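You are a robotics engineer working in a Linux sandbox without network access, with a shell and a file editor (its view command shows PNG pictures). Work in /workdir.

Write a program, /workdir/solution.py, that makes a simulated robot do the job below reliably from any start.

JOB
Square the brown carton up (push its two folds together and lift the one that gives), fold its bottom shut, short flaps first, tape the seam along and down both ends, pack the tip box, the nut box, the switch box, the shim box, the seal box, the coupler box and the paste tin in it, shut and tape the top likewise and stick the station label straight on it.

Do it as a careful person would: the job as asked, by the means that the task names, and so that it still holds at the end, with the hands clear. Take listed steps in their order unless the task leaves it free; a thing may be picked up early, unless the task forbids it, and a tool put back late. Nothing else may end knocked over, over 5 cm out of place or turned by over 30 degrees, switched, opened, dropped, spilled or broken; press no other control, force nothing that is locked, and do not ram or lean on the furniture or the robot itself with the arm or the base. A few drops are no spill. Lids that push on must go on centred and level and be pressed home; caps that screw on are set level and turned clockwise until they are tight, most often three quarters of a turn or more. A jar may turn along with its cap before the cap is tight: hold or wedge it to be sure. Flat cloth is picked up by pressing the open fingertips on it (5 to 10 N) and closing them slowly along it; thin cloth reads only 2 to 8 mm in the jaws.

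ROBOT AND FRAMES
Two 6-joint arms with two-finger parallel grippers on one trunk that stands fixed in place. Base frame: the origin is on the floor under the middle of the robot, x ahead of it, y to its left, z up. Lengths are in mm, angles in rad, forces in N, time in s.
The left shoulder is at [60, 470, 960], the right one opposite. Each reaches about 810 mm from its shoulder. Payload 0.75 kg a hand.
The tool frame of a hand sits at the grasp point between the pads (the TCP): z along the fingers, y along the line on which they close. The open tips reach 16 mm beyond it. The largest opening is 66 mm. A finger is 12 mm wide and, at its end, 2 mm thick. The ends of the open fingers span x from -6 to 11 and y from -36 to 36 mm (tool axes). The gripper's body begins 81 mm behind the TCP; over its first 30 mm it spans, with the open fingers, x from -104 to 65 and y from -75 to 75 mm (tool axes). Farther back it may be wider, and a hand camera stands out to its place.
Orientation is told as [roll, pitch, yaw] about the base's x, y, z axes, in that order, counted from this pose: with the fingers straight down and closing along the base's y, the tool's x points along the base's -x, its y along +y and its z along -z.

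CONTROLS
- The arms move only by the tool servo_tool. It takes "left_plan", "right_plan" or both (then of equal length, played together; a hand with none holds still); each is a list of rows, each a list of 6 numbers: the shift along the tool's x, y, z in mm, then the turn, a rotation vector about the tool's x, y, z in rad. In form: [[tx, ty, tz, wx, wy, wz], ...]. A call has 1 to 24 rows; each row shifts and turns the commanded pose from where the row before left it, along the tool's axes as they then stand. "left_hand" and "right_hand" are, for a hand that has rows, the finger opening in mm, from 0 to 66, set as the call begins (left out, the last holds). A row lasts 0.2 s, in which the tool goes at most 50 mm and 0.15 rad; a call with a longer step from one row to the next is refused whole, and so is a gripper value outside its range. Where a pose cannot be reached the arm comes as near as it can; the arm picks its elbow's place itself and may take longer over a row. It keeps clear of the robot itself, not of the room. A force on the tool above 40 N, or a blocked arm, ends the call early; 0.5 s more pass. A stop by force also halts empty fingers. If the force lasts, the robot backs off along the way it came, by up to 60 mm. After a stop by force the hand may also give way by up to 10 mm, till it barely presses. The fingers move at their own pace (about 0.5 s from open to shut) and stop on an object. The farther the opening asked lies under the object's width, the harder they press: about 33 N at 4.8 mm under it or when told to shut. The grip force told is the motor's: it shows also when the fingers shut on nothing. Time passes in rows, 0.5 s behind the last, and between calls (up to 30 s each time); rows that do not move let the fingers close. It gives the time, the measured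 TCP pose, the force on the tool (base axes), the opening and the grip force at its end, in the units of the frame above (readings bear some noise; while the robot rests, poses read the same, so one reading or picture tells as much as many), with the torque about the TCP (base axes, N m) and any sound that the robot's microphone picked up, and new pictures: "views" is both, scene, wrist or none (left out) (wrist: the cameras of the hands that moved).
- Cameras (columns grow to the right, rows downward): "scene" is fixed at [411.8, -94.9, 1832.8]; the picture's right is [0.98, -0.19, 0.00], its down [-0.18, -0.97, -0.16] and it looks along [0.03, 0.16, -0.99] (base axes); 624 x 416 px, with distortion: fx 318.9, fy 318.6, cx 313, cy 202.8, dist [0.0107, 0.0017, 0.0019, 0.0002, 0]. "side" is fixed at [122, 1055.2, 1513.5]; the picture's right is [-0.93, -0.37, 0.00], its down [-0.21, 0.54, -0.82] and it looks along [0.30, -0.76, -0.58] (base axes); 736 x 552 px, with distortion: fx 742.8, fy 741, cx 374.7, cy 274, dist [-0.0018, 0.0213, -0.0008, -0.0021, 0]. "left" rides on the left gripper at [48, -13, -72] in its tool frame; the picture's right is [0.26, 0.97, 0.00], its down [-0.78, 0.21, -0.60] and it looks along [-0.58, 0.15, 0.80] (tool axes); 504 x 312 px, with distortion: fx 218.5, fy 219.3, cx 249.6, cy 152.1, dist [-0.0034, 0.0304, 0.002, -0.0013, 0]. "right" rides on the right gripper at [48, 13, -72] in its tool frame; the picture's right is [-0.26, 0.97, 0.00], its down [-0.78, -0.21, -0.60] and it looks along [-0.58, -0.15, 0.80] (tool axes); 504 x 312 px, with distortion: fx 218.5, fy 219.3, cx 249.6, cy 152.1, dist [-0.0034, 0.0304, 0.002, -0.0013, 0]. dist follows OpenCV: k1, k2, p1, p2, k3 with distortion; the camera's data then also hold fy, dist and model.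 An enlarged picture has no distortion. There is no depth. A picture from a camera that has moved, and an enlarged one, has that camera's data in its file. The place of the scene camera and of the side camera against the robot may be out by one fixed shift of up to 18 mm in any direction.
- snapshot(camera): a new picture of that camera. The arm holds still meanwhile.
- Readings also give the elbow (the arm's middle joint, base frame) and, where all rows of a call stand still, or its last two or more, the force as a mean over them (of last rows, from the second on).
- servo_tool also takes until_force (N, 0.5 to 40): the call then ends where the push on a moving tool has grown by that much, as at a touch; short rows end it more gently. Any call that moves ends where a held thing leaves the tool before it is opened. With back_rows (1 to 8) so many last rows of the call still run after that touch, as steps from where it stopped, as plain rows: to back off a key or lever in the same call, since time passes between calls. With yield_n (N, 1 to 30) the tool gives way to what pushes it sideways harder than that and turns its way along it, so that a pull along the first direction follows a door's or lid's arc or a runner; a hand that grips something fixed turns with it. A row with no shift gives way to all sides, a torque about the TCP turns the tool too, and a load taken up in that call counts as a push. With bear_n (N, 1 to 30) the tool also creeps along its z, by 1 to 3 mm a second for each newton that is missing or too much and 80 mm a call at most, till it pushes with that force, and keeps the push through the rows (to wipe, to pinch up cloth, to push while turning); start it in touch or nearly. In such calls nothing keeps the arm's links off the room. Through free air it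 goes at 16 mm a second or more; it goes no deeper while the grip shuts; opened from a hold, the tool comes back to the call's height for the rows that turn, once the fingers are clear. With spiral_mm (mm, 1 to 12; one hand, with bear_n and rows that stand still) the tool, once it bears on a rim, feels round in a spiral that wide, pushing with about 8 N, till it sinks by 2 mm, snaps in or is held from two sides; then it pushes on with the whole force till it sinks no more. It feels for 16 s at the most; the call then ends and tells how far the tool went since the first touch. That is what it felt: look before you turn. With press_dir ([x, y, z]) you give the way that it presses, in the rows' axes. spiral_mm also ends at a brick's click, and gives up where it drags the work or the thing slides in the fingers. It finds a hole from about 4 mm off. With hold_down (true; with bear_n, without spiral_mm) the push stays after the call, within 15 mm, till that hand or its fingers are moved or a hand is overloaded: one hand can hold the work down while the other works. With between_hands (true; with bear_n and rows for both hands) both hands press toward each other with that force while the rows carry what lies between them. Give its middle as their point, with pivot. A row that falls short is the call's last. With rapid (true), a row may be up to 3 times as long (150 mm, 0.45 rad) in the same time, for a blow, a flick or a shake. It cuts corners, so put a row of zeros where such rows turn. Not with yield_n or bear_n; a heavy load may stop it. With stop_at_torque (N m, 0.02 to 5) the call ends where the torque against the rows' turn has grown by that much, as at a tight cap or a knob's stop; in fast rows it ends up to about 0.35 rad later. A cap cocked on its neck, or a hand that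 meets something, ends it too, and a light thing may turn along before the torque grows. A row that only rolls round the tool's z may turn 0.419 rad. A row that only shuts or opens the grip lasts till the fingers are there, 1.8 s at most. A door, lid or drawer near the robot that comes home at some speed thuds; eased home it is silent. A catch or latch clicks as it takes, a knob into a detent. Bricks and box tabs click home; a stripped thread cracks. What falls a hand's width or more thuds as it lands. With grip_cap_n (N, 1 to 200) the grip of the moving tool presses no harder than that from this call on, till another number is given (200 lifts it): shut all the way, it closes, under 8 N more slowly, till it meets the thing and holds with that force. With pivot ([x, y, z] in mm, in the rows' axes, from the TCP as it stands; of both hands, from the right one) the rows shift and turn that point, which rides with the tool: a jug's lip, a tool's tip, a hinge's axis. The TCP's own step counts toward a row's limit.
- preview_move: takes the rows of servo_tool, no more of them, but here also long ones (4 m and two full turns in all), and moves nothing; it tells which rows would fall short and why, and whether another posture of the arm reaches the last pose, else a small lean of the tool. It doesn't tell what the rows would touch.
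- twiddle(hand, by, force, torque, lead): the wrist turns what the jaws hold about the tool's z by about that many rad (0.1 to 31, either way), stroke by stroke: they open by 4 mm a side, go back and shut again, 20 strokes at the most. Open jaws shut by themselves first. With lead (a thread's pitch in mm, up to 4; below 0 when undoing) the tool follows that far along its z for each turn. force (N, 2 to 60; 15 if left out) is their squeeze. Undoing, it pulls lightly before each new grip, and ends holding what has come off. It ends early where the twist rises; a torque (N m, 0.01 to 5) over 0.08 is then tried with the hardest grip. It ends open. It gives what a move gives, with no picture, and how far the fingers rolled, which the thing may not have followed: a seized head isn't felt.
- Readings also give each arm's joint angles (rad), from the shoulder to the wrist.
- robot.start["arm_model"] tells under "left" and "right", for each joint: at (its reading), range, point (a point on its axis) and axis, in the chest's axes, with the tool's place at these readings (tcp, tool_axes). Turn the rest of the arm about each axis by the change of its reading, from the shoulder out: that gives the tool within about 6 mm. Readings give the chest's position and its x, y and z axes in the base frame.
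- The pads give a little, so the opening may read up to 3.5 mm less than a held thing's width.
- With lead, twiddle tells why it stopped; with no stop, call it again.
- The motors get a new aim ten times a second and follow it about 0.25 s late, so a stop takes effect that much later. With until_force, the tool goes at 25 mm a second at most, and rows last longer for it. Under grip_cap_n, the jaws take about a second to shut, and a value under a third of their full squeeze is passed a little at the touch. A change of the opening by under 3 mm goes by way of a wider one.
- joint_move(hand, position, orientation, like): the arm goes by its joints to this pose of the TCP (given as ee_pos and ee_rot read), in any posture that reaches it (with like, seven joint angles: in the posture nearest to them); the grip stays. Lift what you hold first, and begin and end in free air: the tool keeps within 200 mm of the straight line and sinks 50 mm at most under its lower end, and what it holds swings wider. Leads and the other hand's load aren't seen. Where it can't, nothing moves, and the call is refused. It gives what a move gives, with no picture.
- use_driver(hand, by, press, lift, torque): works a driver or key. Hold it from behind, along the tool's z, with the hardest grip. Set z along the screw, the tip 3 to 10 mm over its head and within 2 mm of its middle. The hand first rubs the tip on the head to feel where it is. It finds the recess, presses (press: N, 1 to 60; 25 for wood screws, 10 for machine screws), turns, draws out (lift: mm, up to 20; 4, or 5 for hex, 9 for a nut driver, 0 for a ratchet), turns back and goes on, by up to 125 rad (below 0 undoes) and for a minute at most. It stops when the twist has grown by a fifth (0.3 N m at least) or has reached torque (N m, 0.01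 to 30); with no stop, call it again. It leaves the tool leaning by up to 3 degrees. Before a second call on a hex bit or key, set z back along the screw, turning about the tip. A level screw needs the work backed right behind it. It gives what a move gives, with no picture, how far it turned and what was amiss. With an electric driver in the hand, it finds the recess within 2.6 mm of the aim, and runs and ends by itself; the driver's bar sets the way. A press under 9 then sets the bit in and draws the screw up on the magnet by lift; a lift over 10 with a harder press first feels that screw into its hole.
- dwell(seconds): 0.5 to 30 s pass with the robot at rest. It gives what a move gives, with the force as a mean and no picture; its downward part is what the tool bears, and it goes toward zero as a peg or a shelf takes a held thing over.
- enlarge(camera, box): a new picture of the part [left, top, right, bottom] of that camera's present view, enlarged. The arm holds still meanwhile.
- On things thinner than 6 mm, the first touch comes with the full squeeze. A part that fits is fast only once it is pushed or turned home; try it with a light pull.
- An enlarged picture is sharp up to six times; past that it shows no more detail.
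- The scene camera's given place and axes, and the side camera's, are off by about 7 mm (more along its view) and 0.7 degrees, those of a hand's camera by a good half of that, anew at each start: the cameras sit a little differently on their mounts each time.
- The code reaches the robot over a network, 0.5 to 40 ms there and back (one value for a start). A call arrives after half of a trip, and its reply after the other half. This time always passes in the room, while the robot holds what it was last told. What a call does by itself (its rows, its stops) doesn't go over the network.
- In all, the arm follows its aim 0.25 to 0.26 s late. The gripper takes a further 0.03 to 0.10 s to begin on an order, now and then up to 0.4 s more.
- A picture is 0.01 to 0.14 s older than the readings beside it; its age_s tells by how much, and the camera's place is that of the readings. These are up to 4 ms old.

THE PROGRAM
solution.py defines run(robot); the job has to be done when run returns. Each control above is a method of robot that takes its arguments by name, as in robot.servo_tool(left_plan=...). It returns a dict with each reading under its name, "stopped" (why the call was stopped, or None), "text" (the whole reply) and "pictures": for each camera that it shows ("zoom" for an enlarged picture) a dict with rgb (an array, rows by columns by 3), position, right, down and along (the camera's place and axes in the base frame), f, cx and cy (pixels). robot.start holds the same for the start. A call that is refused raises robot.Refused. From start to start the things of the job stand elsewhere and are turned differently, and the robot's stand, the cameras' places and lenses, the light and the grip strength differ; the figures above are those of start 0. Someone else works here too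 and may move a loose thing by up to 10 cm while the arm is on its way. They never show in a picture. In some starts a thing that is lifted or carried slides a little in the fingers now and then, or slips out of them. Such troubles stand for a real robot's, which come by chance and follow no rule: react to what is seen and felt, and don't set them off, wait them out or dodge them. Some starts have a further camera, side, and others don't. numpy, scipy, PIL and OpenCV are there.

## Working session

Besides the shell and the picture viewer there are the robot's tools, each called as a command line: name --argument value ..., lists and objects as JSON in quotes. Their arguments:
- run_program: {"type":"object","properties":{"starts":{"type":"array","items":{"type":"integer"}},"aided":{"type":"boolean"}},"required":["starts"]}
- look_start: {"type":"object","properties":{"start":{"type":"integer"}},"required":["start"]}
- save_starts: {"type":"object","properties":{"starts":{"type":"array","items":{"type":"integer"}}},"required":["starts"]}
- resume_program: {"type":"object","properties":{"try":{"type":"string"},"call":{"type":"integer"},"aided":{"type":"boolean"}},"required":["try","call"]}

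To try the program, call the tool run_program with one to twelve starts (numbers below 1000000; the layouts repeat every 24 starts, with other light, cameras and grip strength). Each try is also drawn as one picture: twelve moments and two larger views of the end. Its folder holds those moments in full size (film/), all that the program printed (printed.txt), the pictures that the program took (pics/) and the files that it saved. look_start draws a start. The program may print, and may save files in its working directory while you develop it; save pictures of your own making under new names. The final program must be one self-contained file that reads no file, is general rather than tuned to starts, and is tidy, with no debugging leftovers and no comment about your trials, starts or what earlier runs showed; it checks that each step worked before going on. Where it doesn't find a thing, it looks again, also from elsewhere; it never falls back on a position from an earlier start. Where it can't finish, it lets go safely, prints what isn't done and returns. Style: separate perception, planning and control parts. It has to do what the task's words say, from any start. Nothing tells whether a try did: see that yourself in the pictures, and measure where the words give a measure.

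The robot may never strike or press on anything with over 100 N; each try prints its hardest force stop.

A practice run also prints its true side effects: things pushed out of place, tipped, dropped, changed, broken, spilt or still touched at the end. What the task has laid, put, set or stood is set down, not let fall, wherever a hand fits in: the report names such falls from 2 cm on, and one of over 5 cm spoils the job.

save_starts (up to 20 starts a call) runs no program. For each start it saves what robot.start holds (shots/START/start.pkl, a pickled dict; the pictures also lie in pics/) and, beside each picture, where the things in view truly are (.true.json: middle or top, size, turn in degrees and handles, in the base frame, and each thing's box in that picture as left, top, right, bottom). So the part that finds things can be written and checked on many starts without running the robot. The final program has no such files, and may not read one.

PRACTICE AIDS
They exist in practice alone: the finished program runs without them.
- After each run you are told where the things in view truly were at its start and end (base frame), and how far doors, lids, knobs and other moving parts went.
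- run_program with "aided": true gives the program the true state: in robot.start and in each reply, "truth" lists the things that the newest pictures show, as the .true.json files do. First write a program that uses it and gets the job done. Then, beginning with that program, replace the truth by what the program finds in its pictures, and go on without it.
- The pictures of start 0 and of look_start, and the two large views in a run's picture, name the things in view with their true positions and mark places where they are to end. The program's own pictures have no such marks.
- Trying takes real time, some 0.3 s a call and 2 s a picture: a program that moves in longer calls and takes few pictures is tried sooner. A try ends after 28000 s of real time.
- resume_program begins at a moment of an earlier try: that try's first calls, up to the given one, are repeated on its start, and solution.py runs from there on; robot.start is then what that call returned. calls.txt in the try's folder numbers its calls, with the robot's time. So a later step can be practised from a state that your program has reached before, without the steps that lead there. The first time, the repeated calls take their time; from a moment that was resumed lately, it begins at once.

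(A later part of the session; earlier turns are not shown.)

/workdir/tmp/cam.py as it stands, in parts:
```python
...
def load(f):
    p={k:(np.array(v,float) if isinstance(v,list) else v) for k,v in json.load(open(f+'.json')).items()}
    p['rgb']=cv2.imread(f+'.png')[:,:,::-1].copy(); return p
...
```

View /workdir/tmp/a.png

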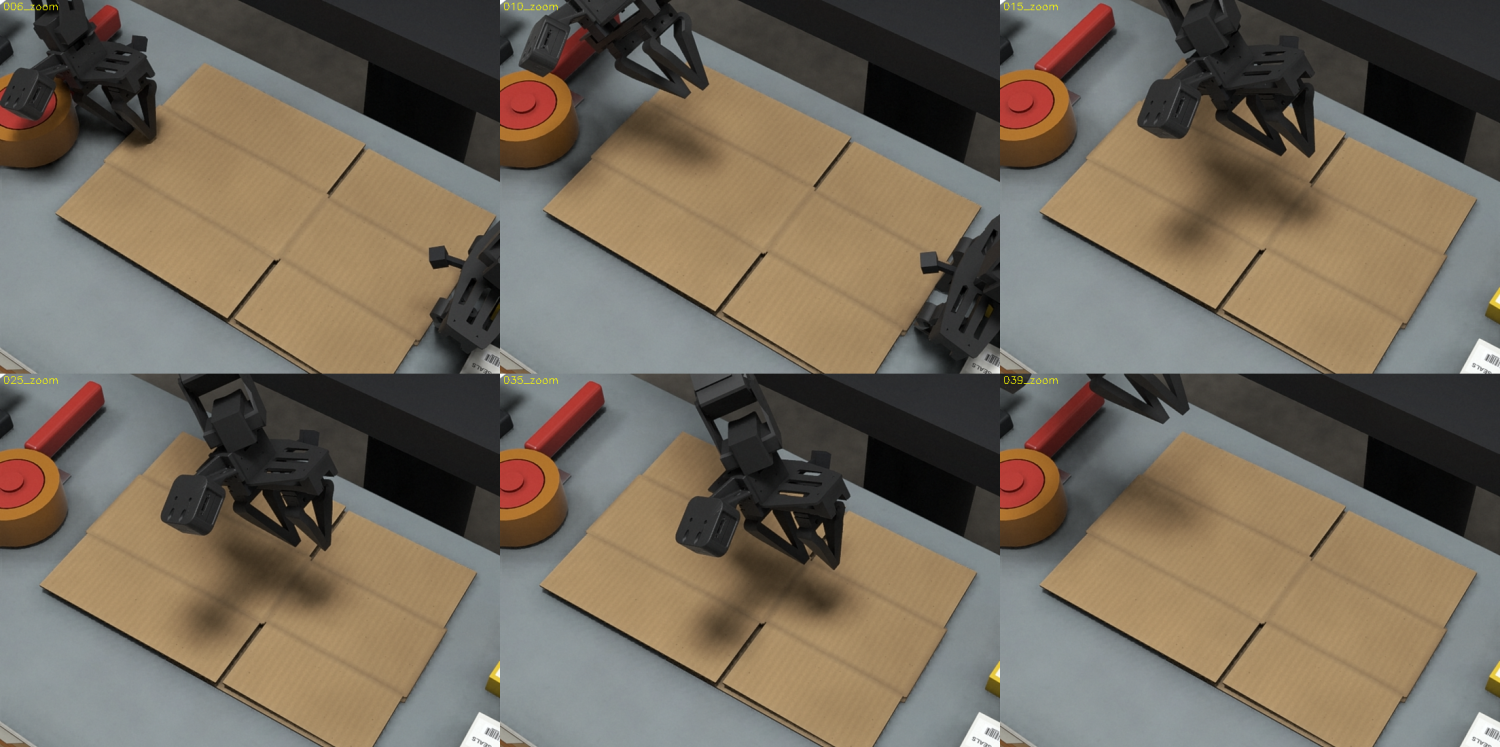

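```bash
cd /workdir && ls . dev tmp runs && cat mk sh
```

```text
.:
dev
mk
pics
runs
sh
shots
solution.py
start0
tmp

dev:
e1.py
e10.py
e2.py
e3.py
e4.py
e5.py
e6.py
e7.py
e8.py
e9.py
kin.py
lib0.py
rob.py
truth.py

runs:
003_start1
004_start1
005_start1
006_start12
007_start12
008_start12
009_start12
010_start12
011_start12
012_start12
013_start12
014_start12
015_start12

tmp:
a.png
b.png
cam.py
g.py
m0.png
m1.png
m2.png
m3.png
mont.py
montage.py
ortho.py
tab.py
#!/bin/bash
cat dev/kin.py dev/rob.py dev/truth.py "${@/#/dev/}" > solution.py
#!/bin/bash
# montage of the last run's pictures: sh [glob] [cols]
R=$(ls -dt runs/* | head -1); date +%H:%M; echo $R
python3 tmp/mont.py tmp/a.png ${2:-3} $(ls $R/pics/${1:-*}.png | grep -v /000_)
```

```bash
cd /workdir && cat dev/kin.py dev/rob.py dev/truth.py
```

```text
import numpy as np, json, pickle, time
import cv2
from scipy.spatial.transform import Rotation as Rot
np.set_printoptions(precision=1,suppress=True,linewidth=200)
R0=np.diag([-1.,1,-1])
EX,EY,EZ=np.eye(3)
SH={'left':np.array([60,470,960.]),'right':np.array([60,-470,960.])}
SG={'left':-1.,'right':1.}
LO=np.array([-3.054,-1.815,0.2,-3.054,-1.832,-3.054]); HI=np.array([3.054,1.221,3.106,3.054,2.199,3.054])
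UP,FORE,HAND,BEND=305.94,300.,199.7,0.1974
def V(*a): return np.array(a,float)
def rpy2R(r): return Rot.from_euler('xyz',r).as_matrix()@R0
def R2rpy(R): return Rot.from_matrix(R@R0).as_euler('xyz')
def ori(roll=0,pitch=0,yaw=0): return rpy2R(np.radians([roll,pitch,yaw]))
def unit(v): v=np.array(v,float); return v/np.linalg.norm(v)
def rexp(w): return cv2.Rodrigues(np.array(w,float))[0]
def rlog(R): return Rot.from_matrix(R).as_rotvec()
def rot(a,deg): return rexp(unit(a)*np.radians(deg))
def sind(a): return np.sin(np.radians(a))
def cosd(a): return np.cos(np.radians(a))
def axes(z,y=None,x=None):
    z=unit(z)
    if y is not None: x=unit(np.cross(y,z))
    y=unit(np.cross(z,x)); x=np.cross(y,z)
    return np.column_stack([x,y,z])
def aim(az,down,roll=0):
    "fingers point toward azimuth az, down degrees under level; roll 0: jaws level, dummy camera on top"
    z=V(cosd(az)*cosd(down),sind(az)*cosd(down),-sind(down))
    return axes(z,y=[-sind(az),cosd(az),0])@rot(EZ,roll)
def tip(p,R,off=(0,0,16)): return (np.array(p,float)-R@np.array(off,float),R)
def fk(h,q,full=False):
    s=SG[h]
    A=rexp(EZ*s*q[0]); E=SH[h]+A@rexp(EY*(q[1]+BEND))@EZ*UP
    B=A@rexp(EY*(q[1]+q[2])); W=E+B@EZ*FORE
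    R=B@rexp(EZ*s*q[3])@rexp(EY*q[4])@rexp(EZ*s*q[5])
    return (W+R@EZ*HAND,R,E,W) if full else (W+R@EZ*HAND,R)
def ik(h,p,R):
    s=SG[h]; d=p-R[:,2]*HAND-SH[h]; D=np.linalg.norm(d)
    c=(D*D-UP*UP-FORE*FORE)/(2*UP*FORE)
    if c>1: return []
    az=np.arctan2(d[1],d[0]); e=np.arccos(c)
    q2=np.arctan2(np.hypot(d[0],d[1]),d[2])-np.arctan2(FORE*np.sin(e),UP+FORE*c)-BEND; q3=e+BEND
    M=(rexp(EZ*az)@rexp(EY*(q2+q3))).T@R
    b=np.arccos(np.clip(M[2,2],-1,1))
    return [V(s*az,q2,q3,s*np.arctan2(k*M[1,2],k*M[0,2]),k*b,s*np.arctan2(k*M[2,1],-k*M[2,0])) for k in(1,-1)]
def margin(q): return min((q-LO).min(),(HI-q).min())
def wrap(a): return (a+np.pi)%(2*np.pi)-np.pi
def interp(a,b,t): return (a[0]+(b[0]-a[0])*t,a[1]@rexp(rlog(a[1].T@b[1])*t))
def nsteps(a,b,step,rstep): return max(1,int(np.ceil(max(np.linalg.norm(b[0]-a[0])/step,np.linalg.norm(rlog(a[1].T@b[1]))/rstep))))
def track(h,q,poses):
    "follow poses from q; returns joints list or None"
    out=[q]; a=fk(h,q)
    for b in poses:
        n=nsteps(a,b,15,0.05)
        for i in range(1,n+1):
            S=ik(h,*interp(a,b,i/n))
            if not S: return None
            q=min((q+wrap(c-q) for c in S),key=lambda c:np.abs(c-q).sum()); out.append(q)
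        a=b
    return np.array(out)
def report(h,poses):
    S=ik(h,*poses[0])
    if not S: print(h,'first unreachable')
    for q in S:
        Q=track(h,q,poses[1:])
        if Q is None: print(h,'unreachable',[i for i,p in enumerate(poses) if not ik(h,*p)]); return
        print(h,'margin %.2f'%min(margin(x) for x in Q),'min|q5| %.2f'%np.abs(Q[:,4]).min(),'lo',np.degrees(Q.min(0)).round(),'hi',np.degrees(Q.max(0)).round())
class Rob:
    def __init__(s,robot):
        s.r=robot; s.log=[]; s.T={}; s.last=robot.start
        if 't' not in s.last: s.last=robot.dwell(seconds=0.5)
        s.take(s.last)
        s.cmd={h:s.pose(h) for h in('left','right')}
    def take(s,res):
        for t in res.get('truth',[]): s.T[t['name'].replace('brown carton ','')]=t
        s.fresh=[t['name'].replace('brown carton ','') for t in res.get('truth',[])]
        s.log.append({k:v for k,v in res.items() if k!='pictures'})
        if 't' in res: s.last=res
        return res
    def pose(s,h): return np.array(s.last[h+'_ee_pos'],float),rpy2R(s.last[h+'_ee_rot'])
    def q(s,h): return np.delete(np.array(s.last[h+'_joint angles']),2)
    def save(s): pickle.dump(s.log,open('log.pkl','wb'))
    def extra(s): return [l for l in s.last['text'].split('\n') if not l.startswith(('left_','right_','chest','t:','left joints','right joints','stops so'))] or ''
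    def show(s,hs):
        for h in hs:
            p,R=s.pose(h)
            print(f"t={s.last['t']}",h[0],'tip',p+16*R[:,2],'err',p-s.cmd[h][0],'F',s.last[h+'_wrist_force'],'g',s.last[h+'_grip_width'],s.last[h+'_grip_force'],s.extra())
    def snap(s,cam='side'): return s.take(s.r.snapshot(camera=cam))
    def zoom(s,cam,c,rad):
        p=s.cams[cam] if hasattr(s,'cams') and cam in s.cams else None
        if p is None:
            p=s.r.start['pictures'].get(cam) or s.snap(cam)['pictures'][cam]
            s.cams={**getattr(s,'cams',{}),cam:p}
        d=np.array(c)-p['position']; z=d@p['along']; u=p['f']*(d@p['right'])/z+p['cx']; v=p['f']*(d@p['down'])/z+p['cy']; r=p['f']*rad/z
        H,W=p['rgb'].shape[:2]
        return s.take(s.r.enlarge(camera=cam,box=[int(max(0,u-r*W/H)),int(max(0,v-r)),int(min(W,u+r*W/H)),int(min(H,v+r))]))
    def state(s):
        o=[]
        for n in s.fresh:
            t=s.T[n]
            if 'now' in t: o.append(''.join(w[0] for w in n.split())+'=%d'%t['now'])
            elif n in('brown carton','red tape gun'): o.append(f"{n[:3]}{t['centre']} y{t['yaw']} t{t['tilt']}")
        print('    ',' '.join(sorted(o)))
    def jump(s,h,pose,then=(),branch=None):
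        best=[]
        for k,q in enumerate(ik(h,*pose)):
            Q=track(h,q,list(then))
            if Q is not None and branch in(None,k): best.append((min(0.2,min(margin(x) for x in Q))-0.005*np.abs(q-s.q(h)).sum(),q))
        q=max(best,key=lambda b:b[0])[1]
        s.take(s.r.joint_move(hand=h,position=[float(v) for v in pose[0]],orientation=[float(v) for v in R2rpy(pose[1])],like=[float(v) for v in np.insert(q,2,0)]))
        s.cmd[h]=pose; s.show([h])
    def move(s,left=None,right=None,step=40,rstep=0.12,still=0,show=True,**kw):
        T={h:(t if isinstance(t,list) else [t]) for h,t in(('left',left),('right',right)) if t is not None}
        T={h:[s.cmd[h]]+[(np.array(p,float),R) for p,R in t] for h,t in T.items()}
        P={h:[s.cmd[h]] for h in T}
        for h in T:
            Q=track(h,s.q(h),T[h][1:])
            if Q is None or min(margin(x) for x in Q)<0: print('WARNING',h,'path infeasible',None if Q is None else (np.degrees(Q.min(0)),np.degrees(Q.max(0))))
        for k in range(len(next(iter(T.values())))-1):
            n=max(nsteps(t[k],t[k+1],step,rstep) for t in T.values())
            for h,t in T.items(): P[h]+=[interp(t[k],t[k+1],(i+1)/n) for i in range(n)]
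        for h in P: P[h]+=[P[h][-1]]*still
        N=len(P[h])-1
        for i in range(0,N,24):
            j=min(N,i+24)
            a={h+'_plan':[[float(v) for v in np.r_[p[k][1].T@(p[k+1][0]-p[k][0]),rlog(p[k][1].T@p[k+1][1])]] for k in range(i,j)] for h,p in P.items()}
            a.update({k:v for k,v in kw.items() if k!='views' or j==N})
            s.take(s.r.servo_tool(**a))
            for h in P: s.cmd[h]=P[h][j]
            if s.last['stopped'] or 'out of reach' in s.last['text']:
                for h in P: s.cmd[h]=s.pose(h)
                break
        if show: s.show(T)
        return s.last
    def grip(s,h,w,**kw): return s.move(**{h:s.cmd[h],h+'_hand':w},still=2,**kw)
    def shift(s,h,d,**kw): return s.move(**{h:(s.cmd[h][0]+np.array(d,float),s.cmd[h][1])},**kw)
from scipy.optimize import least_squares
SIDES=('front','left','back','right')
def wall_frames(a):
    c,s=85*cosd(a),85*sind(a)
    K=[V(-120+c,-s,0),V(120+c,-s,0),V(120-c,s,0),V(-120-c,s,0)]
    return {n:((K[i]+K[(i+1)%4])/2,unit(K[(i+1)%4]-K[i]),np.cross(unit(K[(i+1)%4]-K[i]),EZ)) for i,n in enumerate(SIDES)}
def true_carton(truth):
    T={t['name'].replace('brown carton ',''):t for t in truth}
    a=[T[n]['now'] if n!='back wall' else 180-T[n]['now'] for n in T if n.endswith('wall')]
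    a=a[0] if a else 90
    F=wall_frames(a); A=[];B=[]; ang={}
    for n,t in T.items():
        w=n.split()
        if n=='brown carton': A.append(F['front'][0]+F['front'][2]*1.75); B.append(t['centre'])
        elif n=='inside': A.append(F['front'][0]+V(0,85,-45)); B.append(t['top'])
        elif n.endswith('wall'): A.append(F[w[0]][0]+F[w[0]][2]*1.75); B.append(t['centre'])
        elif n.endswith('flap'):
            m,d,o=F[w[0]]; sg=1 if w[1]=='top' else -1
            p=m+o*1.75+EZ*sg*(50.5 if w[0] in('front','back') else 47)
            A+=[p,p+43*(EZ*sg*cosd(t['now'])-o*sind(t['now']))]; B+=[t['pivot'],t['centre']]; ang[w[0][0]+w[1][0]]=t['now']
    if len(A)<3: return None
    A=np.array(A);B=np.array(B,float)
    R,res=Rot.align_vectors(B-B.mean(0),A-A.mean(0)); R=R.as_matrix()
    return B.mean(0)-R@A.mean(0),R,a,ang,res/np.sqrt(len(A))
def carton(r,show=True):
    c,R,a,ang,res=true_carton(r.log[-1]['truth'])
    if show: print('     C',c,'u az %.1f el %.1f'%(np.degrees(np.arctan2(R[1,0],R[0,0])),np.degrees(np.arcsin(R[2,0]))),'w',(R[:,2]*100).round(),'a',a,' '.join(f'{k}={v:.0f}' for k,v in sorted(ang.items())),'res %.1f'%res)
    return c,R,a,ang
```

```bash
cd /workdir && for f in e3 e8 e9 e10; do echo "### $f"; cat dev/$f.py; done
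```

```text
### e3
RL=aim(90,107); 
def rp(a,ext=0):
    return tip(V(390,-15-(170+ext)*cosd(a),741+(170+ext)*sind(a))+V(0,-sind(a),-cosd(a))*3,aim(80,68-0.6*a))
def run(robot):
    r=Rob(robot)
    r.jump('left',tip([400,240,800],RL))
    R=aim(80,68)
    r.jump('right',tip([390,-205,800],R)); r.grip('right',0)
    r.move(left=tip([400,236,746],RL),right=tip([390,-200,744],R),left_hand=50)
    r.move(left=tip([400,222,744],RL),right=tip([390,-184,743],R),step=5)
    r.zoom('side',[413,0,780],200); r.state()
    r.move(right=[rp(a,e) for a,e in((4,-1),(10,-2),(15,-4))],step=5)
    r.zoom('side',[413,0,780],200); r.state(); r.show(['left'])
    r.move(right=[rp(a,-8) for a in(20,30,40,50)],step=10)
    r.zoom('side',[413,0,780],200); r.state(); r.show(['left'])
    r.move(right=[rp(a,-8) for a in(60,70)],step=10)
    r.zoom('side',[413,0,780],200); r.state(); r.show(['left'])
    r.move(right=[rp(a,-8) for a in(60,50,40,30,20)],step=10)
    r.zoom('side',[413,0,780],200); r.state(); r.show(['left'])
    r.save()
### e8
def hinge(r):
    c=r.T['brown carton']['centre']; return V(c[0],c[1]-120,743)
def run(robot):
    r=Rob(robot)
    def geo(a,yl,lean):
        H=V(405,yl-240,742)
        return tip(H+V(0,252,2),aim(90,90+lean)),tip(H+V(0,-cosd(a),sind(a))*158+V(0,-sind(a),-cosd(a))*5,aim(80,26))
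    G=[geo(*w) for w in [(64,228,17),(70,170,20),(80,120,30),(88,100,40),(98,100,42)]]
    r.move(left=[g[0] for g in G],right=[g[1] for g in G],step=10,right_hand=50)
    r.zoom('side',[413,0,820],220); r.state()
    r.move(left=[tip([405,150,790],aim(90,132)),tip([405,170,950],aim(90,132)),tip([405,60,950],aim(90,132))],step=15); r.state()
    r.move(left=tip([405,60,912],aim(90,132)),step=10); r.state()
    r.move(right=tip([405,-260,950],aim(80,26))); r.state()
    r.zoom('side',[413,0,820],220); r.state()
    a0=r.T['left wall']['now']
    def top(a,dz=0): return tip(V(405,60+170*(cosd(a0)-cosd(a)),745+170*sind(a)+dz),aim(90,132))
    for amax in (115,130,145,160):
        a=r.T['left wall']['now']
        r.move(left=top(a,15),show=False)
        r.move(left=[top(b,-5) for b in np.linspace(a,amax,8)],step=10); r.state()
        r.move(left=[top(b,5) for b in np.linspace(amax,95,6)]+[top(90,30)],step=10,still=5,show=False); r.state()
        r.zoom('side',[413,0,820],220); r.state()
    r.take(robot.dwell(seconds=10)); r.state()
    r.save()
### e9
def run(robot):
    r=Rob(robot)
    def geo(a,yl,lean):
        H=V(405,yl-240,742)
        return tip(H+V(0,252,2),aim(90,90+lean)),tip(H+V(0,-cosd(a),sind(a))*158+V(0,-sind(a),-cosd(a))*5,aim(80,26))
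    G=[geo(*w) for w in [(64,228,17),(70,170,20),(80,120,30),(88,100,40),(98,100,42)]]
    r.move(left=[g[0] for g in G],right=[g[1] for g in G],step=10,right_hand=50)
    r.state()
    for i in range(3): r.take(robot.dwell(seconds=30)); r.state(); r.show(['left','right'])
    for y in (130,160,190,220):
        r.move(left=tip([405,y,760 if y<140 else 800],aim(90,132)),step=15); r.state()
    r.move(right=tip([405,-260,950],aim(80,26)),step=10); r.state()
    for i in range(3): r.take(robot.dwell(seconds=10)); r.state()
    r.zoom('side',[413,0,820],220); r.state()
    r.save()
### e10
def fork(H,a,press=0,push=0,back=0):
    "jaws upright round the rising fold"
    down=np.interp(a,[0,30,60,90,140],[65,50,38,45,62]); R=aim(90,down,90)
    F=H+V(0,-cosd(a),sind(a))*(170-press)
    lo=R@V(0,-20,16); hi=R@V(0,20,16)
    if lo[2]>hi[2]: lo,hi=hi,lo
    n1=V(0,-sind(a),-cosd(a)); d1=V(0,cosd(a),-sind(a))
    s=min(np.interp(a,[0,20,60,70],[-2,4,20,60]),((hi-lo)[2]+3.5*n1[2]-3.5)/max(sind(a),0.1))
    return (F+d1*s+n1*3.5-lo-R[:,2]*back,R)
def run(robot):
    r=Rob(robot)
    RL=aim(90,107); H=V(413,-15,743.5)
    r.jump('left',tip([413,240,800],RL))
    f0=fork(H,0)
    r.jump('right',(f0[0]+V(0,-10,60),f0[1]),[fork(H,a) for a in range(0,141,10)])
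    r.move(left=tip([413,236,746],RL),right=(f0[0]+V(0,-10,3),f0[1]),left_hand=50,right_hand=40,step=15)
    r.move(left=tip([413,228,744],RL),right=(f0[0]+V(0,2,3),f0[1]),step=5)
    r.zoom('side',[413,0,800],200); carton(r)
    r.move(right=[fork(H,a) for a in (5,10,15,20,30)],step=8); carton(r)
    S=[(40,0,17),(50,-10,19),(60,-20,21),(70,-30,23),(75,-35,25)]
    r.move(right=[fork(H+V(0,d,0),a,(a>65)*4) for a,d,l in S],left=[tip([413,230+d,744],aim(90,90+l)) for a,d,l in S],step=10)
    r.zoom('side',[413,0,800],200); carton(r)
    H=H+V(0,-35,0)
    r.move(left=[tip([413,215,780],RL),tip([413,350,900],RL)]); carton(r)
    for amax in (125,135,145):
        a=carton(r,False)[2]
        if amax>125: r.move(right=fork(H,a,back=25)); r.move(right=fork(H,a,5),step=10)
        r.move(right=[fork(H,b,5) for b in np.linspace(a,amax,8)],step=12); r.zoom('side',[413,0,800],200); carton(r)
        r.move(right=[fork(H,b,5) for b in np.linspace(amax,90,6)],step=12); carton(r)
        r.move(right=fork(H,90,back=80),step=8); carton(r)
    r.zoom('side',[413,0,800],200)
    r.save()
```

View /workdir/start0/pics/000_side.png

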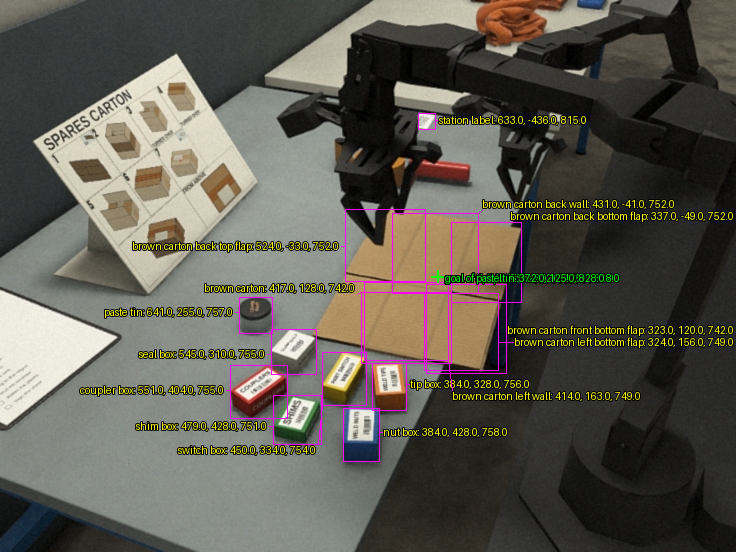

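```bash
cd /workdir && ls runs/*/pics | head -150 | tr '\n' ' '; echo; python3 -c "
import json
for t in json.load(open('shots/12/pics/000_scene.true.json')): print(t)
" 2>/dev/null || ls -R shots/12
```

```text
runs/003_start1/pics: 000_left.json 000_left.png 000_right.json 000_right.png 000_scene.json 000_scene.png 000_side.json 000_side.png 001_zoom.json 001_zoom.png 002_zoom.json 002_zoom.png 003_zoom.json 003_zoom.png 004_zoom.json 004_zoom.png 005_zoom.json 005_zoom.png 006_zoom.json 006_zoom.png 007_zoom.json 007_zoom.png 008_zoom.json 008_zoom.png 009_zoom.json 009_zoom.png 010_side.json 010_side.png  runs/004_start1/pics: 000_left.json 000_left.png 000_right.json 000_right.png 000_scene.json 000_scene.png 000_side.json 000_side.png 001_left.json 001_left.png 001_right.json 001_right.png 001_scene.json 001_scene.png 002_zoom.json 002_zoom.png 003_right.json 003_right.png 004_right.json 004_right.png 005_right.json 005_right.png 007_right.json 007_right.png 013_side.json 013_side.png  runs/005_start1/pics: 000_left.json 000_left.png 000_right.json 000_right.png 000_scene.json 000_scene.png 000_side.json 000_side.png 002_right.json 002_right.png 003_zoom.json 003_zoom.png 004_right.json 004_right.png 006_zoom.json 006_zoom.png 008_zoom.json 008_zoom.png 011_left.json 011_left.png 011_right.json 011_right.png 011_scene.json 011_scene.png 012_zoom.json 012_zoom.png 013_zoom.json 013_zoom.png 014_zoom.json 014_zoom.png 015_left.json 015_left.png 015_right.json 015_right.png 016_zoom.json 016_zoom.png 017_zoom.json 017_zoom.png  runs/006_start12/pics: 000_left.json 000_left.png 000_right.json 000_right.png 000_scene.json 000_scene.png 000_side.json 000_side.png 005_zoom.json 005_zoom.png 006_right.json 006_right.png 008_zoom.json 008_zoom.png 011_zoom.json 011_zoom.png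 013_zoom.json 013_zoom.png 015_zoom.json 015_zoom.png  runs/007_start12/pics: 000_left.json 000_left.png 000_right.json 000_right.png 000_scene.json 000_scene.png 000_side.json 000_side.png 007_zoom.json 007_zoom.png 010_zoom.json 010_zoom.png 012_zoom.json 012_zoom.png 014_zoom.json 014_zoom.png 017_zoom.json 017_zoom.png  runs/008_start12/pics: 017_side.json 017_side.png 018_zoom.json 018_zoom.png 020_zoom.json 020_zoom.png 022_zoom.json 022_zoom.png 024_zoom.json 
time_s
things
```

```bash
cd /workdir && for f in e5 e6 e7; do echo "### $f"; cat dev/$f.py; done; cat tmp/mont.py tmp/cam.py
```

```text
### e5
GRIP=V(-188,32,1)
def gun2tool(P,G): return (P+G@GRIP,G@R0)
def gunR(az,phi):
    a=V(cosd(az),sind(az),0); t=np.cross(EZ,a)
    x=-EZ*cosd(phi)+t*sind(phi)
    return np.column_stack([x,np.cross(-a,x),-a])
AZ=65
def run(robot):
    r=Rob(robot)
    G=rot(EZ,5); P=V(431,-288,769)+G@V(142.2,-50.3,0)
    r.move(right=gun2tool(P+V(0,0,90),G),left=tip([400,190,790],aim(-40,70)),right_hand=50)
    r.move(right=gun2tool(P+V(0,0,2),G),left=tip([400,190,744],aim(-40,70)),step=15,still=3)
    r.grip('right',0,views='wrist'); r.zoom('side',[430,-290,800],150); r.state()
    r.move(right=gun2tool(P+V(0,0,100),G),step=15,still=3,views='wrist')
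    r.zoom('side',[430,-290,870],150); r.state()
    r.move(right=gun2tool(P+V(0,0,260),G))
    path=[gun2tool(V(500,-60,z),gunR(AZ,0)) for z in(830,770)]
    r.jump('right',path[0],path[1:]+[gun2tool(V(400,-10,770),gunR(AZ,f)) for f in(-50,60)]); print(r.q('right'))
    r.move(right=path[0],still=3,views='wrist')
    r.zoom('side',[460,-60,900],200); r.state(); print(r.T['red tape gun'])
    r.save()
### e6
def gunR(az,phi):
    a=V(cosd(az),sind(az),0); t=np.cross(EZ,a)
    x=-EZ*cosd(phi)+t*sind(phi)
    return np.column_stack([x,np.cross(-a,x),-a])
AZ=70
T=V(-sind(AZ),cosd(AZ),0)
def inhand(r):
    g=r.T['red tape gun']; p,R=r.pose('right')
    c=R.T@(np.array(g['centre'])-p); d=R.T@(np.array(g['centre'])-g['handles'][0])
    piv=np.degrees(np.arctan2(d[2],-d[0])); tw=np.degrees(np.arcsin(d[1]/np.linalg.norm(d)))-10.4
    G=R0@rot(EY,piv)@rot(EZ,tw); P=c+G@V(142.2,-50.3,0)
    print('     piv %.0f twist %.0f'%(piv,tw),'roller',p+R@P,'foot',g['foot_top_z'][0],'tilt',g['tilt'],'Tq',r.last['right_ft_torque'])
    return P,G
def run(robot):
    r=Rob(robot)
    r.zoom('side',[460,-60,900],200)
    Pt,Gt=inhand(r)
    def g2t(s,z,phi):
        R=gunR(AZ,phi)@Gt.T; return (V(510,-110,z)+T*s-R@Pt,R)
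    r.move(right=g2t(0,810,0),show=False)
    for z in (765,757,750): r.move(right=g2t(0,z,0),step=5); inhand(r)
    for s in (20,60): r.move(right=g2t(s,752,0),step=5); inhand(r)
    r.move(right=g2t(100,752,-20),step=5); inhand(r)
    r.zoom('side',[460,-90,780],80)
    r.move(right=g2t(100,810,-20),step=5); inhand(r)
    r.move(right=g2t(130,810,-20),step=5); inhand(r)
    r.zoom('side',[440,-80,780],80)
    for f in (0,15,30):
        r.move(right=g2t(130,810,f),step=5); inhand(r)
        r.zoom('side',[420,-80,780],80)
    r.move(right=g2t(130,850,30),step=5); inhand(r)
    r.zoom('side',[420,-80,780],80)
    r.move(right=g2t(130,900,0),step=5); inhand(r)
    r.zoom('side',[420,-80,800],120); r.state()
    r.save()
### e7
def gunR(az,phi):
    a=V(cosd(az),sind(az),0); t=np.cross(EZ,a)
    x=-EZ*cosd(phi)+t*sind(phi)
    return np.column_stack([x,np.cross(-a,x),-a])
AZ=70
T=V(-sind(AZ),cosd(AZ),0)
def inhand(r):
    g=r.T['red tape gun']; p,R=r.pose('right')
    c=R.T@(np.array(g['centre'])-p); d=R.T@(np.array(g['centre'])-g['handles'][0])
    piv=np.degrees(np.arctan2(d[2],-d[0])); tw=np.degrees(np.arcsin(d[1]/np.linalg.norm(d)))-10.4
    G=R0@rot(EY,piv)@rot(EZ,tw); P=c+G@V(142.2,-50.3,0)
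    print('     piv %.0f twist %.0f'%(piv,tw),'roller',p+R@P,'foot',g['foot_top_z'][0],'tilt',g['tilt'],'Tq',r.last['right_ft_torque'])
    return P,G
def run(robot):
    r=Rob(robot)
    r.zoom('side',[460,-60,900],200)
    Pt,Gt=inhand(r)
    def g2t(x,y,z,az,phi):
        R=gunR(az,phi)@Gt.T; return (V(x,y,z)-R@Pt,R)
    RL=aim(-30,70)
    r.move(left=[tip([400,190,790],RL),tip([510,205,790],RL),tip([510,205,738],RL)],step=15,show=False)
    r.move(right=g2t(500,-110,820,70,-45),show=False)
    r.move(right=g2t(500,-110,750,70,-45),step=5); inhand(r)
    r.move(right=g2t(440,-88,750,70,-45),step=5); inhand(r)
    r.zoom('side',[460,-90,780],80)
    r.move(right=[g2t(440,-88,830,70,-45),g2t(470,140,830,90,-35)],step=20,show=False)
    r.move(right=g2t(470,140,748,90,-35),step=5); inhand(r)
    r.move(right=g2t(360,140,748,90,-35),step=5); inhand(r)
    r.zoom('scene',[400,140,760],100)
    r.move(right=[g2t(360,140,830,90,-35),g2t(295,-170,830,0,-35)],step=20,show=False)
    r.move(right=g2t(295,-170,750,0,-35),step=5); inhand(r)
    r.move(right=g2t(295,-100,750,0,-35),step=5); inhand(r)
    r.move(right=g2t(295,-50,738,0,0),step=5); inhand(r)
    r.move(right=g2t(295,0,738,0,25),step=5); inhand(r)
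    r.zoom('side',[300,-80,780],100)
    r.move(right=g2t(295,-50,850,0,0),step=10); inhand(r)
    r.zoom('side',[400,0,760],180)
    r.save()
import sys,cv2,numpy as np
out=sys.argv[1]; cols=int(sys.argv[2]); fs=sys.argv[3:]
ims=[cv2.imread(f) for f in fs]
h=max(i.shape[0] for i in ims); w=max(i.shape[1] for i in ims)
rows=(len(ims)+cols-1)//cols
M=np.zeros((rows*h,cols*w,3),np.uint8)
for k,(i,f) in enumerate(zip(ims,fs)):
    cv2.putText(i,f.split('/')[-1][:-4],(4,14),0,0.5,(0,255,255),1)
    M[(k//cols)*h:(k//cols)*h+i.shape[0],(k%cols)*w:(k%cols)*w+i.shape[1]]=i
if M.shape[1]>1500:
    s=1500/M.shape[1]; M=cv2.resize(M,None,fx=s,fy=s,interpolation=cv2.INTER_AREA)
cv2.imwrite(out,M)
import json,numpy as np,cv2,pickle
np.set_printoptions(precision=1,suppress=True,linewidth=200)
def load(f):
    p={k:(np.array(v,float) if isinstance(v,list) else v) for k,v in json.load(open(f+'.json')).items()}
    p['rgb']=cv2.imread(f+'.png')[:,:,::-1].copy(); return p
def back(p,u,v,z):
    d=p['along']+p['right']*(u-p['cx'])/p['f']+p['down']*(v-p['cy'])/p.get('fy',p['f'])
    return p['position']+d*(z-p['position'][2])/d[2]
def proj(p,X):
    d=np.array(X)-p['position']; z=d@p['along']; x=d@p['right']/z; y=d@p['down']/z
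    if 'dist' in p:
        k1,k2,p1,p2,k3=p['dist']; r2=x*x+y*y; f=1+k1*r2+k2*r2*r2
        x,y=x*f+2*p1*x*y+p2*(r2+2*x*x),y*f+p1*(r2+2*y*y)+2*p2*x*y
    return np.stack([p['f']*x+p['cx'],p.get('fy',p['f'])*y+p['cy']],-1)
```

```bash
cd /workdir && python3 -c "
import json
for t in json.load(open('shots/12/pics/000_scene.true.json'))['things']: print(t)
for t in json.load(open('shots/12/pics/000_side.true.json'))['things']: print(t)
"; python3 tmp/mont.py tmp/a.png 3 runs/003_start1/pics/00[1-9]_zoom.png
```

```text
{'name': 'brown carton', 'centre': [413.0, 105.0, 742.0], 'size': [240.0, 101.0, 4.0], 'yaw': -90.0, 'tilt': 0, 'foot_top_z': [740.0, 743.0]}
{'name': 'tip box', 'centre': [298.0, 305.0, 756.0], 'size': [62.0, 42.0, 32.0], 'yaw': -87.0, 'tilt': 0, 'foot_top_z': [740.0, 772.0], 'box': [204, 249, 234, 274]}
{'name': 'brown carton inside', 'top': [368.0, 105.0, 828.0], 'size': [228.0, 158.0], 'yaw': -90.0}
{'name': 'nut box', 'centre': [298.0, 410.0, 758.0], 'size': [62.0, 45.0, 36.0], 'yaw': -94.0, 'tilt': 0, 'foot_top_z': [740.0, 776.0], 'box': [167, 267, 199, 292]}
{'name': 'switch box', 'centre': [378.0, 305.0, 754.0], 'size': [75.0, 36.0, 28.0], 'yaw': -92.0, 'tilt': 0, 'foot_top_z': [740.0, 768.0], 'box': [192, 224, 224, 248]}
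{'name': 'shim box', 'centre': [378.0, 410.0, 751.0], 'size': [60.0, 45.0, 22.0], 'yaw': -85.0, 'tilt': 0, 'foot_top_z': [740.0, 762.0], 'box': [158, 240, 187, 266]}
{'name': 'seal box', 'centre': [458.0, 305.0, 755.0], 'size': [55.0, 45.0, 30.0], 'yaw': -88.0, 'tilt': 0, 'foot_top_z': [740.0, 770.0], 'box': [190, 198, 210, 220]}
{'name': 'coupler box', 'centre': [458.0, 410.0, 755.0], 'size': [70.0, 40.0, 30.0], 'yaw': -93.0, 'tilt': 0, 'foot_top_z': [740.0, 770.0], 'box': [163, 215, 177, 230]}
{'name': 'paste tin', 'centre': [538.0, 330.0, 757.0], 'size': [52.0, 52.0, 34.0], 'yaw': -90.0, 'tilt': 0, 'foot_top_z': [740.0, 774.0], 'box': [167, 180, 188, 200]}
{'name': 'station label', 'centre': [403.0, -445.0, 815.0], 'size': [76.0, 114.0, 0.0], 'yaw': -90.0, 'tilt': 0, 'foot_top_z': [814.0, 816.0], 'box': [421, 86, 464, 130]}
{'name': 'brown carton back bottom flap', 'centre': [319.0, -65.0, 752.0], 'handles': [[284.0, -104.0, 752.0]], 'moves': 'turns', 'axis': [0.0, -1.0, 0.0], 'pivot': [362.0, -65.0, 752.0], 'now': 0.0, 'shut_open': [90.0, 0.0], 'box': [293, 177, 380, 227]}
{'name': 'brown carton back wall', 'centre': [413.0, -65.0, 752.0], 'moves': 'turns', 'axis': [-1.0, 0.0, 0.0], 'pivot': [413.0, -185.0, 750.0], 'now': 178.0, 'shut_open': [90.0, 0.0], 'box': [276, 152, 325, 202]}
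{'name': 'brown carton front bottom flap', 'centre': [319.0, 105.0, 742.0], 'handles': [[284.0, 144.0, 742.0]], 'moves': 'turns', 'axis': [0.0, 1.0, 0.0], 'pivot': [362.0, 105.0, 742.0], 'now': 0.0, 'shut_open': [90.0, 0.0], 'box': [251, 202, 326, 255]}
{'name': 'brown carton left bottom flap', 'centre': [323.0, 140.0, 749.0], 'handles': [[288.0, 113.0, 750.0]], 'moves': 'turns', 'axis': [0.0, -1.0, 0.03], 'pivot': [366.0, 140.0, 749.0], 'now': 0.0, 'shut_open': [90.0, 0.0], 'box': [238, 201, 304, 255]}
{'name': 'brown carton left wall', 'centre': [413.0, 140.0, 749.0], 'moves': 'turns', 'axis': [-1.0, 0.0, 0.0], 'pivot': [413.0, 55.0, 750.0], 'now': 2.0, 'shut_open': [90.0, 0.0], 'box': [223, 172, 291, 227]}
{'name': 'brown carton left top flap', 'centre': [503.0, 140.0, 749.0], 'handles': [[538.0, 140.0, 749.0]], 'moves': 'turns', 'axis': [0.0, 1.0, -0.03], 'pivot': [460.0, 140.0, 749.0], 'now': 0.0, 'shut_open': [90.0, 0.0], 'box': [213, 149, 276, 198]}
{'name': 'brown carton', 'centre': [413.0, 105.0, 742.0], 'size': [240.0, 101.0, 4.0], 'yaw': -90.0, 'tilt': 0, 'foot_top_z': [740.0, 743.0], 'box': [364, 324, 502, 387]}
{'name': 'tip box', 'centre': [298.0, 305.0, 756.0], 'size': [62.0, 42.0, 32.0], 'yaw': -87.0, 'tilt': 0, 'foot_top_z': [740.0, 772.0], 'box': [545, 299, 601, 349]}
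{'name': 'brown carton inside', 'top': [368.0, 105.0, 828.0], 'size': [228.0, 158.0], 'yaw': -90.0}
{'name': 'nut box', 'centre': [298.0, 410.0, 758.0], 'size': [62.0, 45.0, 36.0], 'yaw': -94.0, 'tilt': 0, 'foot_top_z': [740.0, 776.0], 'box': [611, 330, 674, 387]}
{'name': 'switch box', 'centre': [378.0, 305.0, 754.0], 'size': [75.0, 36.0, 28.0], 'yaw': -92.0, 'tilt': 0, 'foot_top_z': [740.0, 768.0], 'box': [517, 338, 581, 393]}
{'name': 'shim box', 'centre': [378.0, 410.0, 751.0], 'size': [60.0, 45.0, 22.0], 'yaw': -85.0, 'tilt': 0, 'foot_top_z': [740.0, 762.0], 'box': [591, 378, 648, 431]}
{'name': 'seal box', 'centre': [458.0, 305.0, 755.0], 'size': [55.0, 45.0, 30.0], 'yaw': -88.0, 'tilt': 0, 'foot_top_z': [740.0, 770.0], 'box': [496, 381, 551, 436]}
{'name': 'coupler box', 'centre': [458.0, 410.0, 755.0], 'size': [70.0, 40.0, 30.0], 'yaw': -93.0, 'tilt': 0, 'foot_top_z': [740.0, 770.0], 'box': [563, 420, 631, 482]}
{'name': 'paste tin', 'centre': [538.0, 330.0, 757.0], 'size': [52.0, 52.0, 34.0], 'yaw': -90.0, 'tilt': 0, 'foot_top_z': [740.0, 774.0], 'box': [491, 442, 536, 491]}
{'name': 'station label', 'centre': [403.0, -445.0, 815.0], 'size': [76.0, 114.0, 0.0], 'yaw': -90.0, 'tilt': 0, 'foot_top_z': [814.0, 816.0], 'box': [97, 110, 180, 167]}
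{'name': 'brown carton back bottom flap', 'centre': [319.0, -65.0, 752.0], 'handles': [[284.0, -104.0, 752.0]], 'moves': 'turns', 'axis': [0.0, -1.0, 0.0], 'pivot': [362.0, -65.0, 752.0], 'now': 0.0, 'shut_open': [90.0, 0.0], 'box': [283, 182, 431, 276]}
{'name': 'brown carton back wall', 'centre': [413.0, -65.0, 752.0], 'moves': 'turns', 'axis': [-1.0, 0.0, 0.0], 'pivot': [413.0, -185.0, 750.0], 'now': 178.0, 'shut_open': [90.0, 0.0], 'box': [240, 212, 405, 325]}
{'name': 'brown carton front bottom flap', 'centre': [319.0, 105.0, 742.0], 'handles': [[284.0, 144.0, 742.0]], 'moves': 'turns', 'axis': [0.0, 1.0, 0.0], 'pivot': [362.0, 105.0, 742.0], 'now': 0.0, 'shut_open': [90.0, 0.0], 'box': [403, 244, 526, 332]}
{'name': 'brown carton left bottom flap', 'centre': [323.0, 140.0, 749.0], 'handles': [[288.0, 113.0, 750.0]], 'moves': 'turns', 'axis': [0.0, -1.0, 0.03], 'pivot': [366.0, 140.0, 749.0], 'now': 0.0, 'shut_open': [90.0, 0.0], 'box': [404, 244, 526, 333]}
{'name': 'brown carton left wall', 'centre': [413.0, 140.0, 749.0], 'moves': 'turns', 'axis': [-1.0, 0.0, 0.0], 'pivot': [413.0, 55.0, 750.0], 'now': 2.0, 'shut_open': [90.0, 0.0], 'box': [368, 280, 501, 384]}
{'name': 'brown carton left top flap', 'centre': [503.0, 140.0, 749.0], 'handles': [[538.0, 140.0, 749.0]], 'moves': 'turns', 'axis': [0.0, 1.0, -0.03], 'pivot': [460.0, 140.0, 749.0], 'now': 0.0, 'shut_open': [90.0, 0.0], 'box': [335, 324, 468, 431]}
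```

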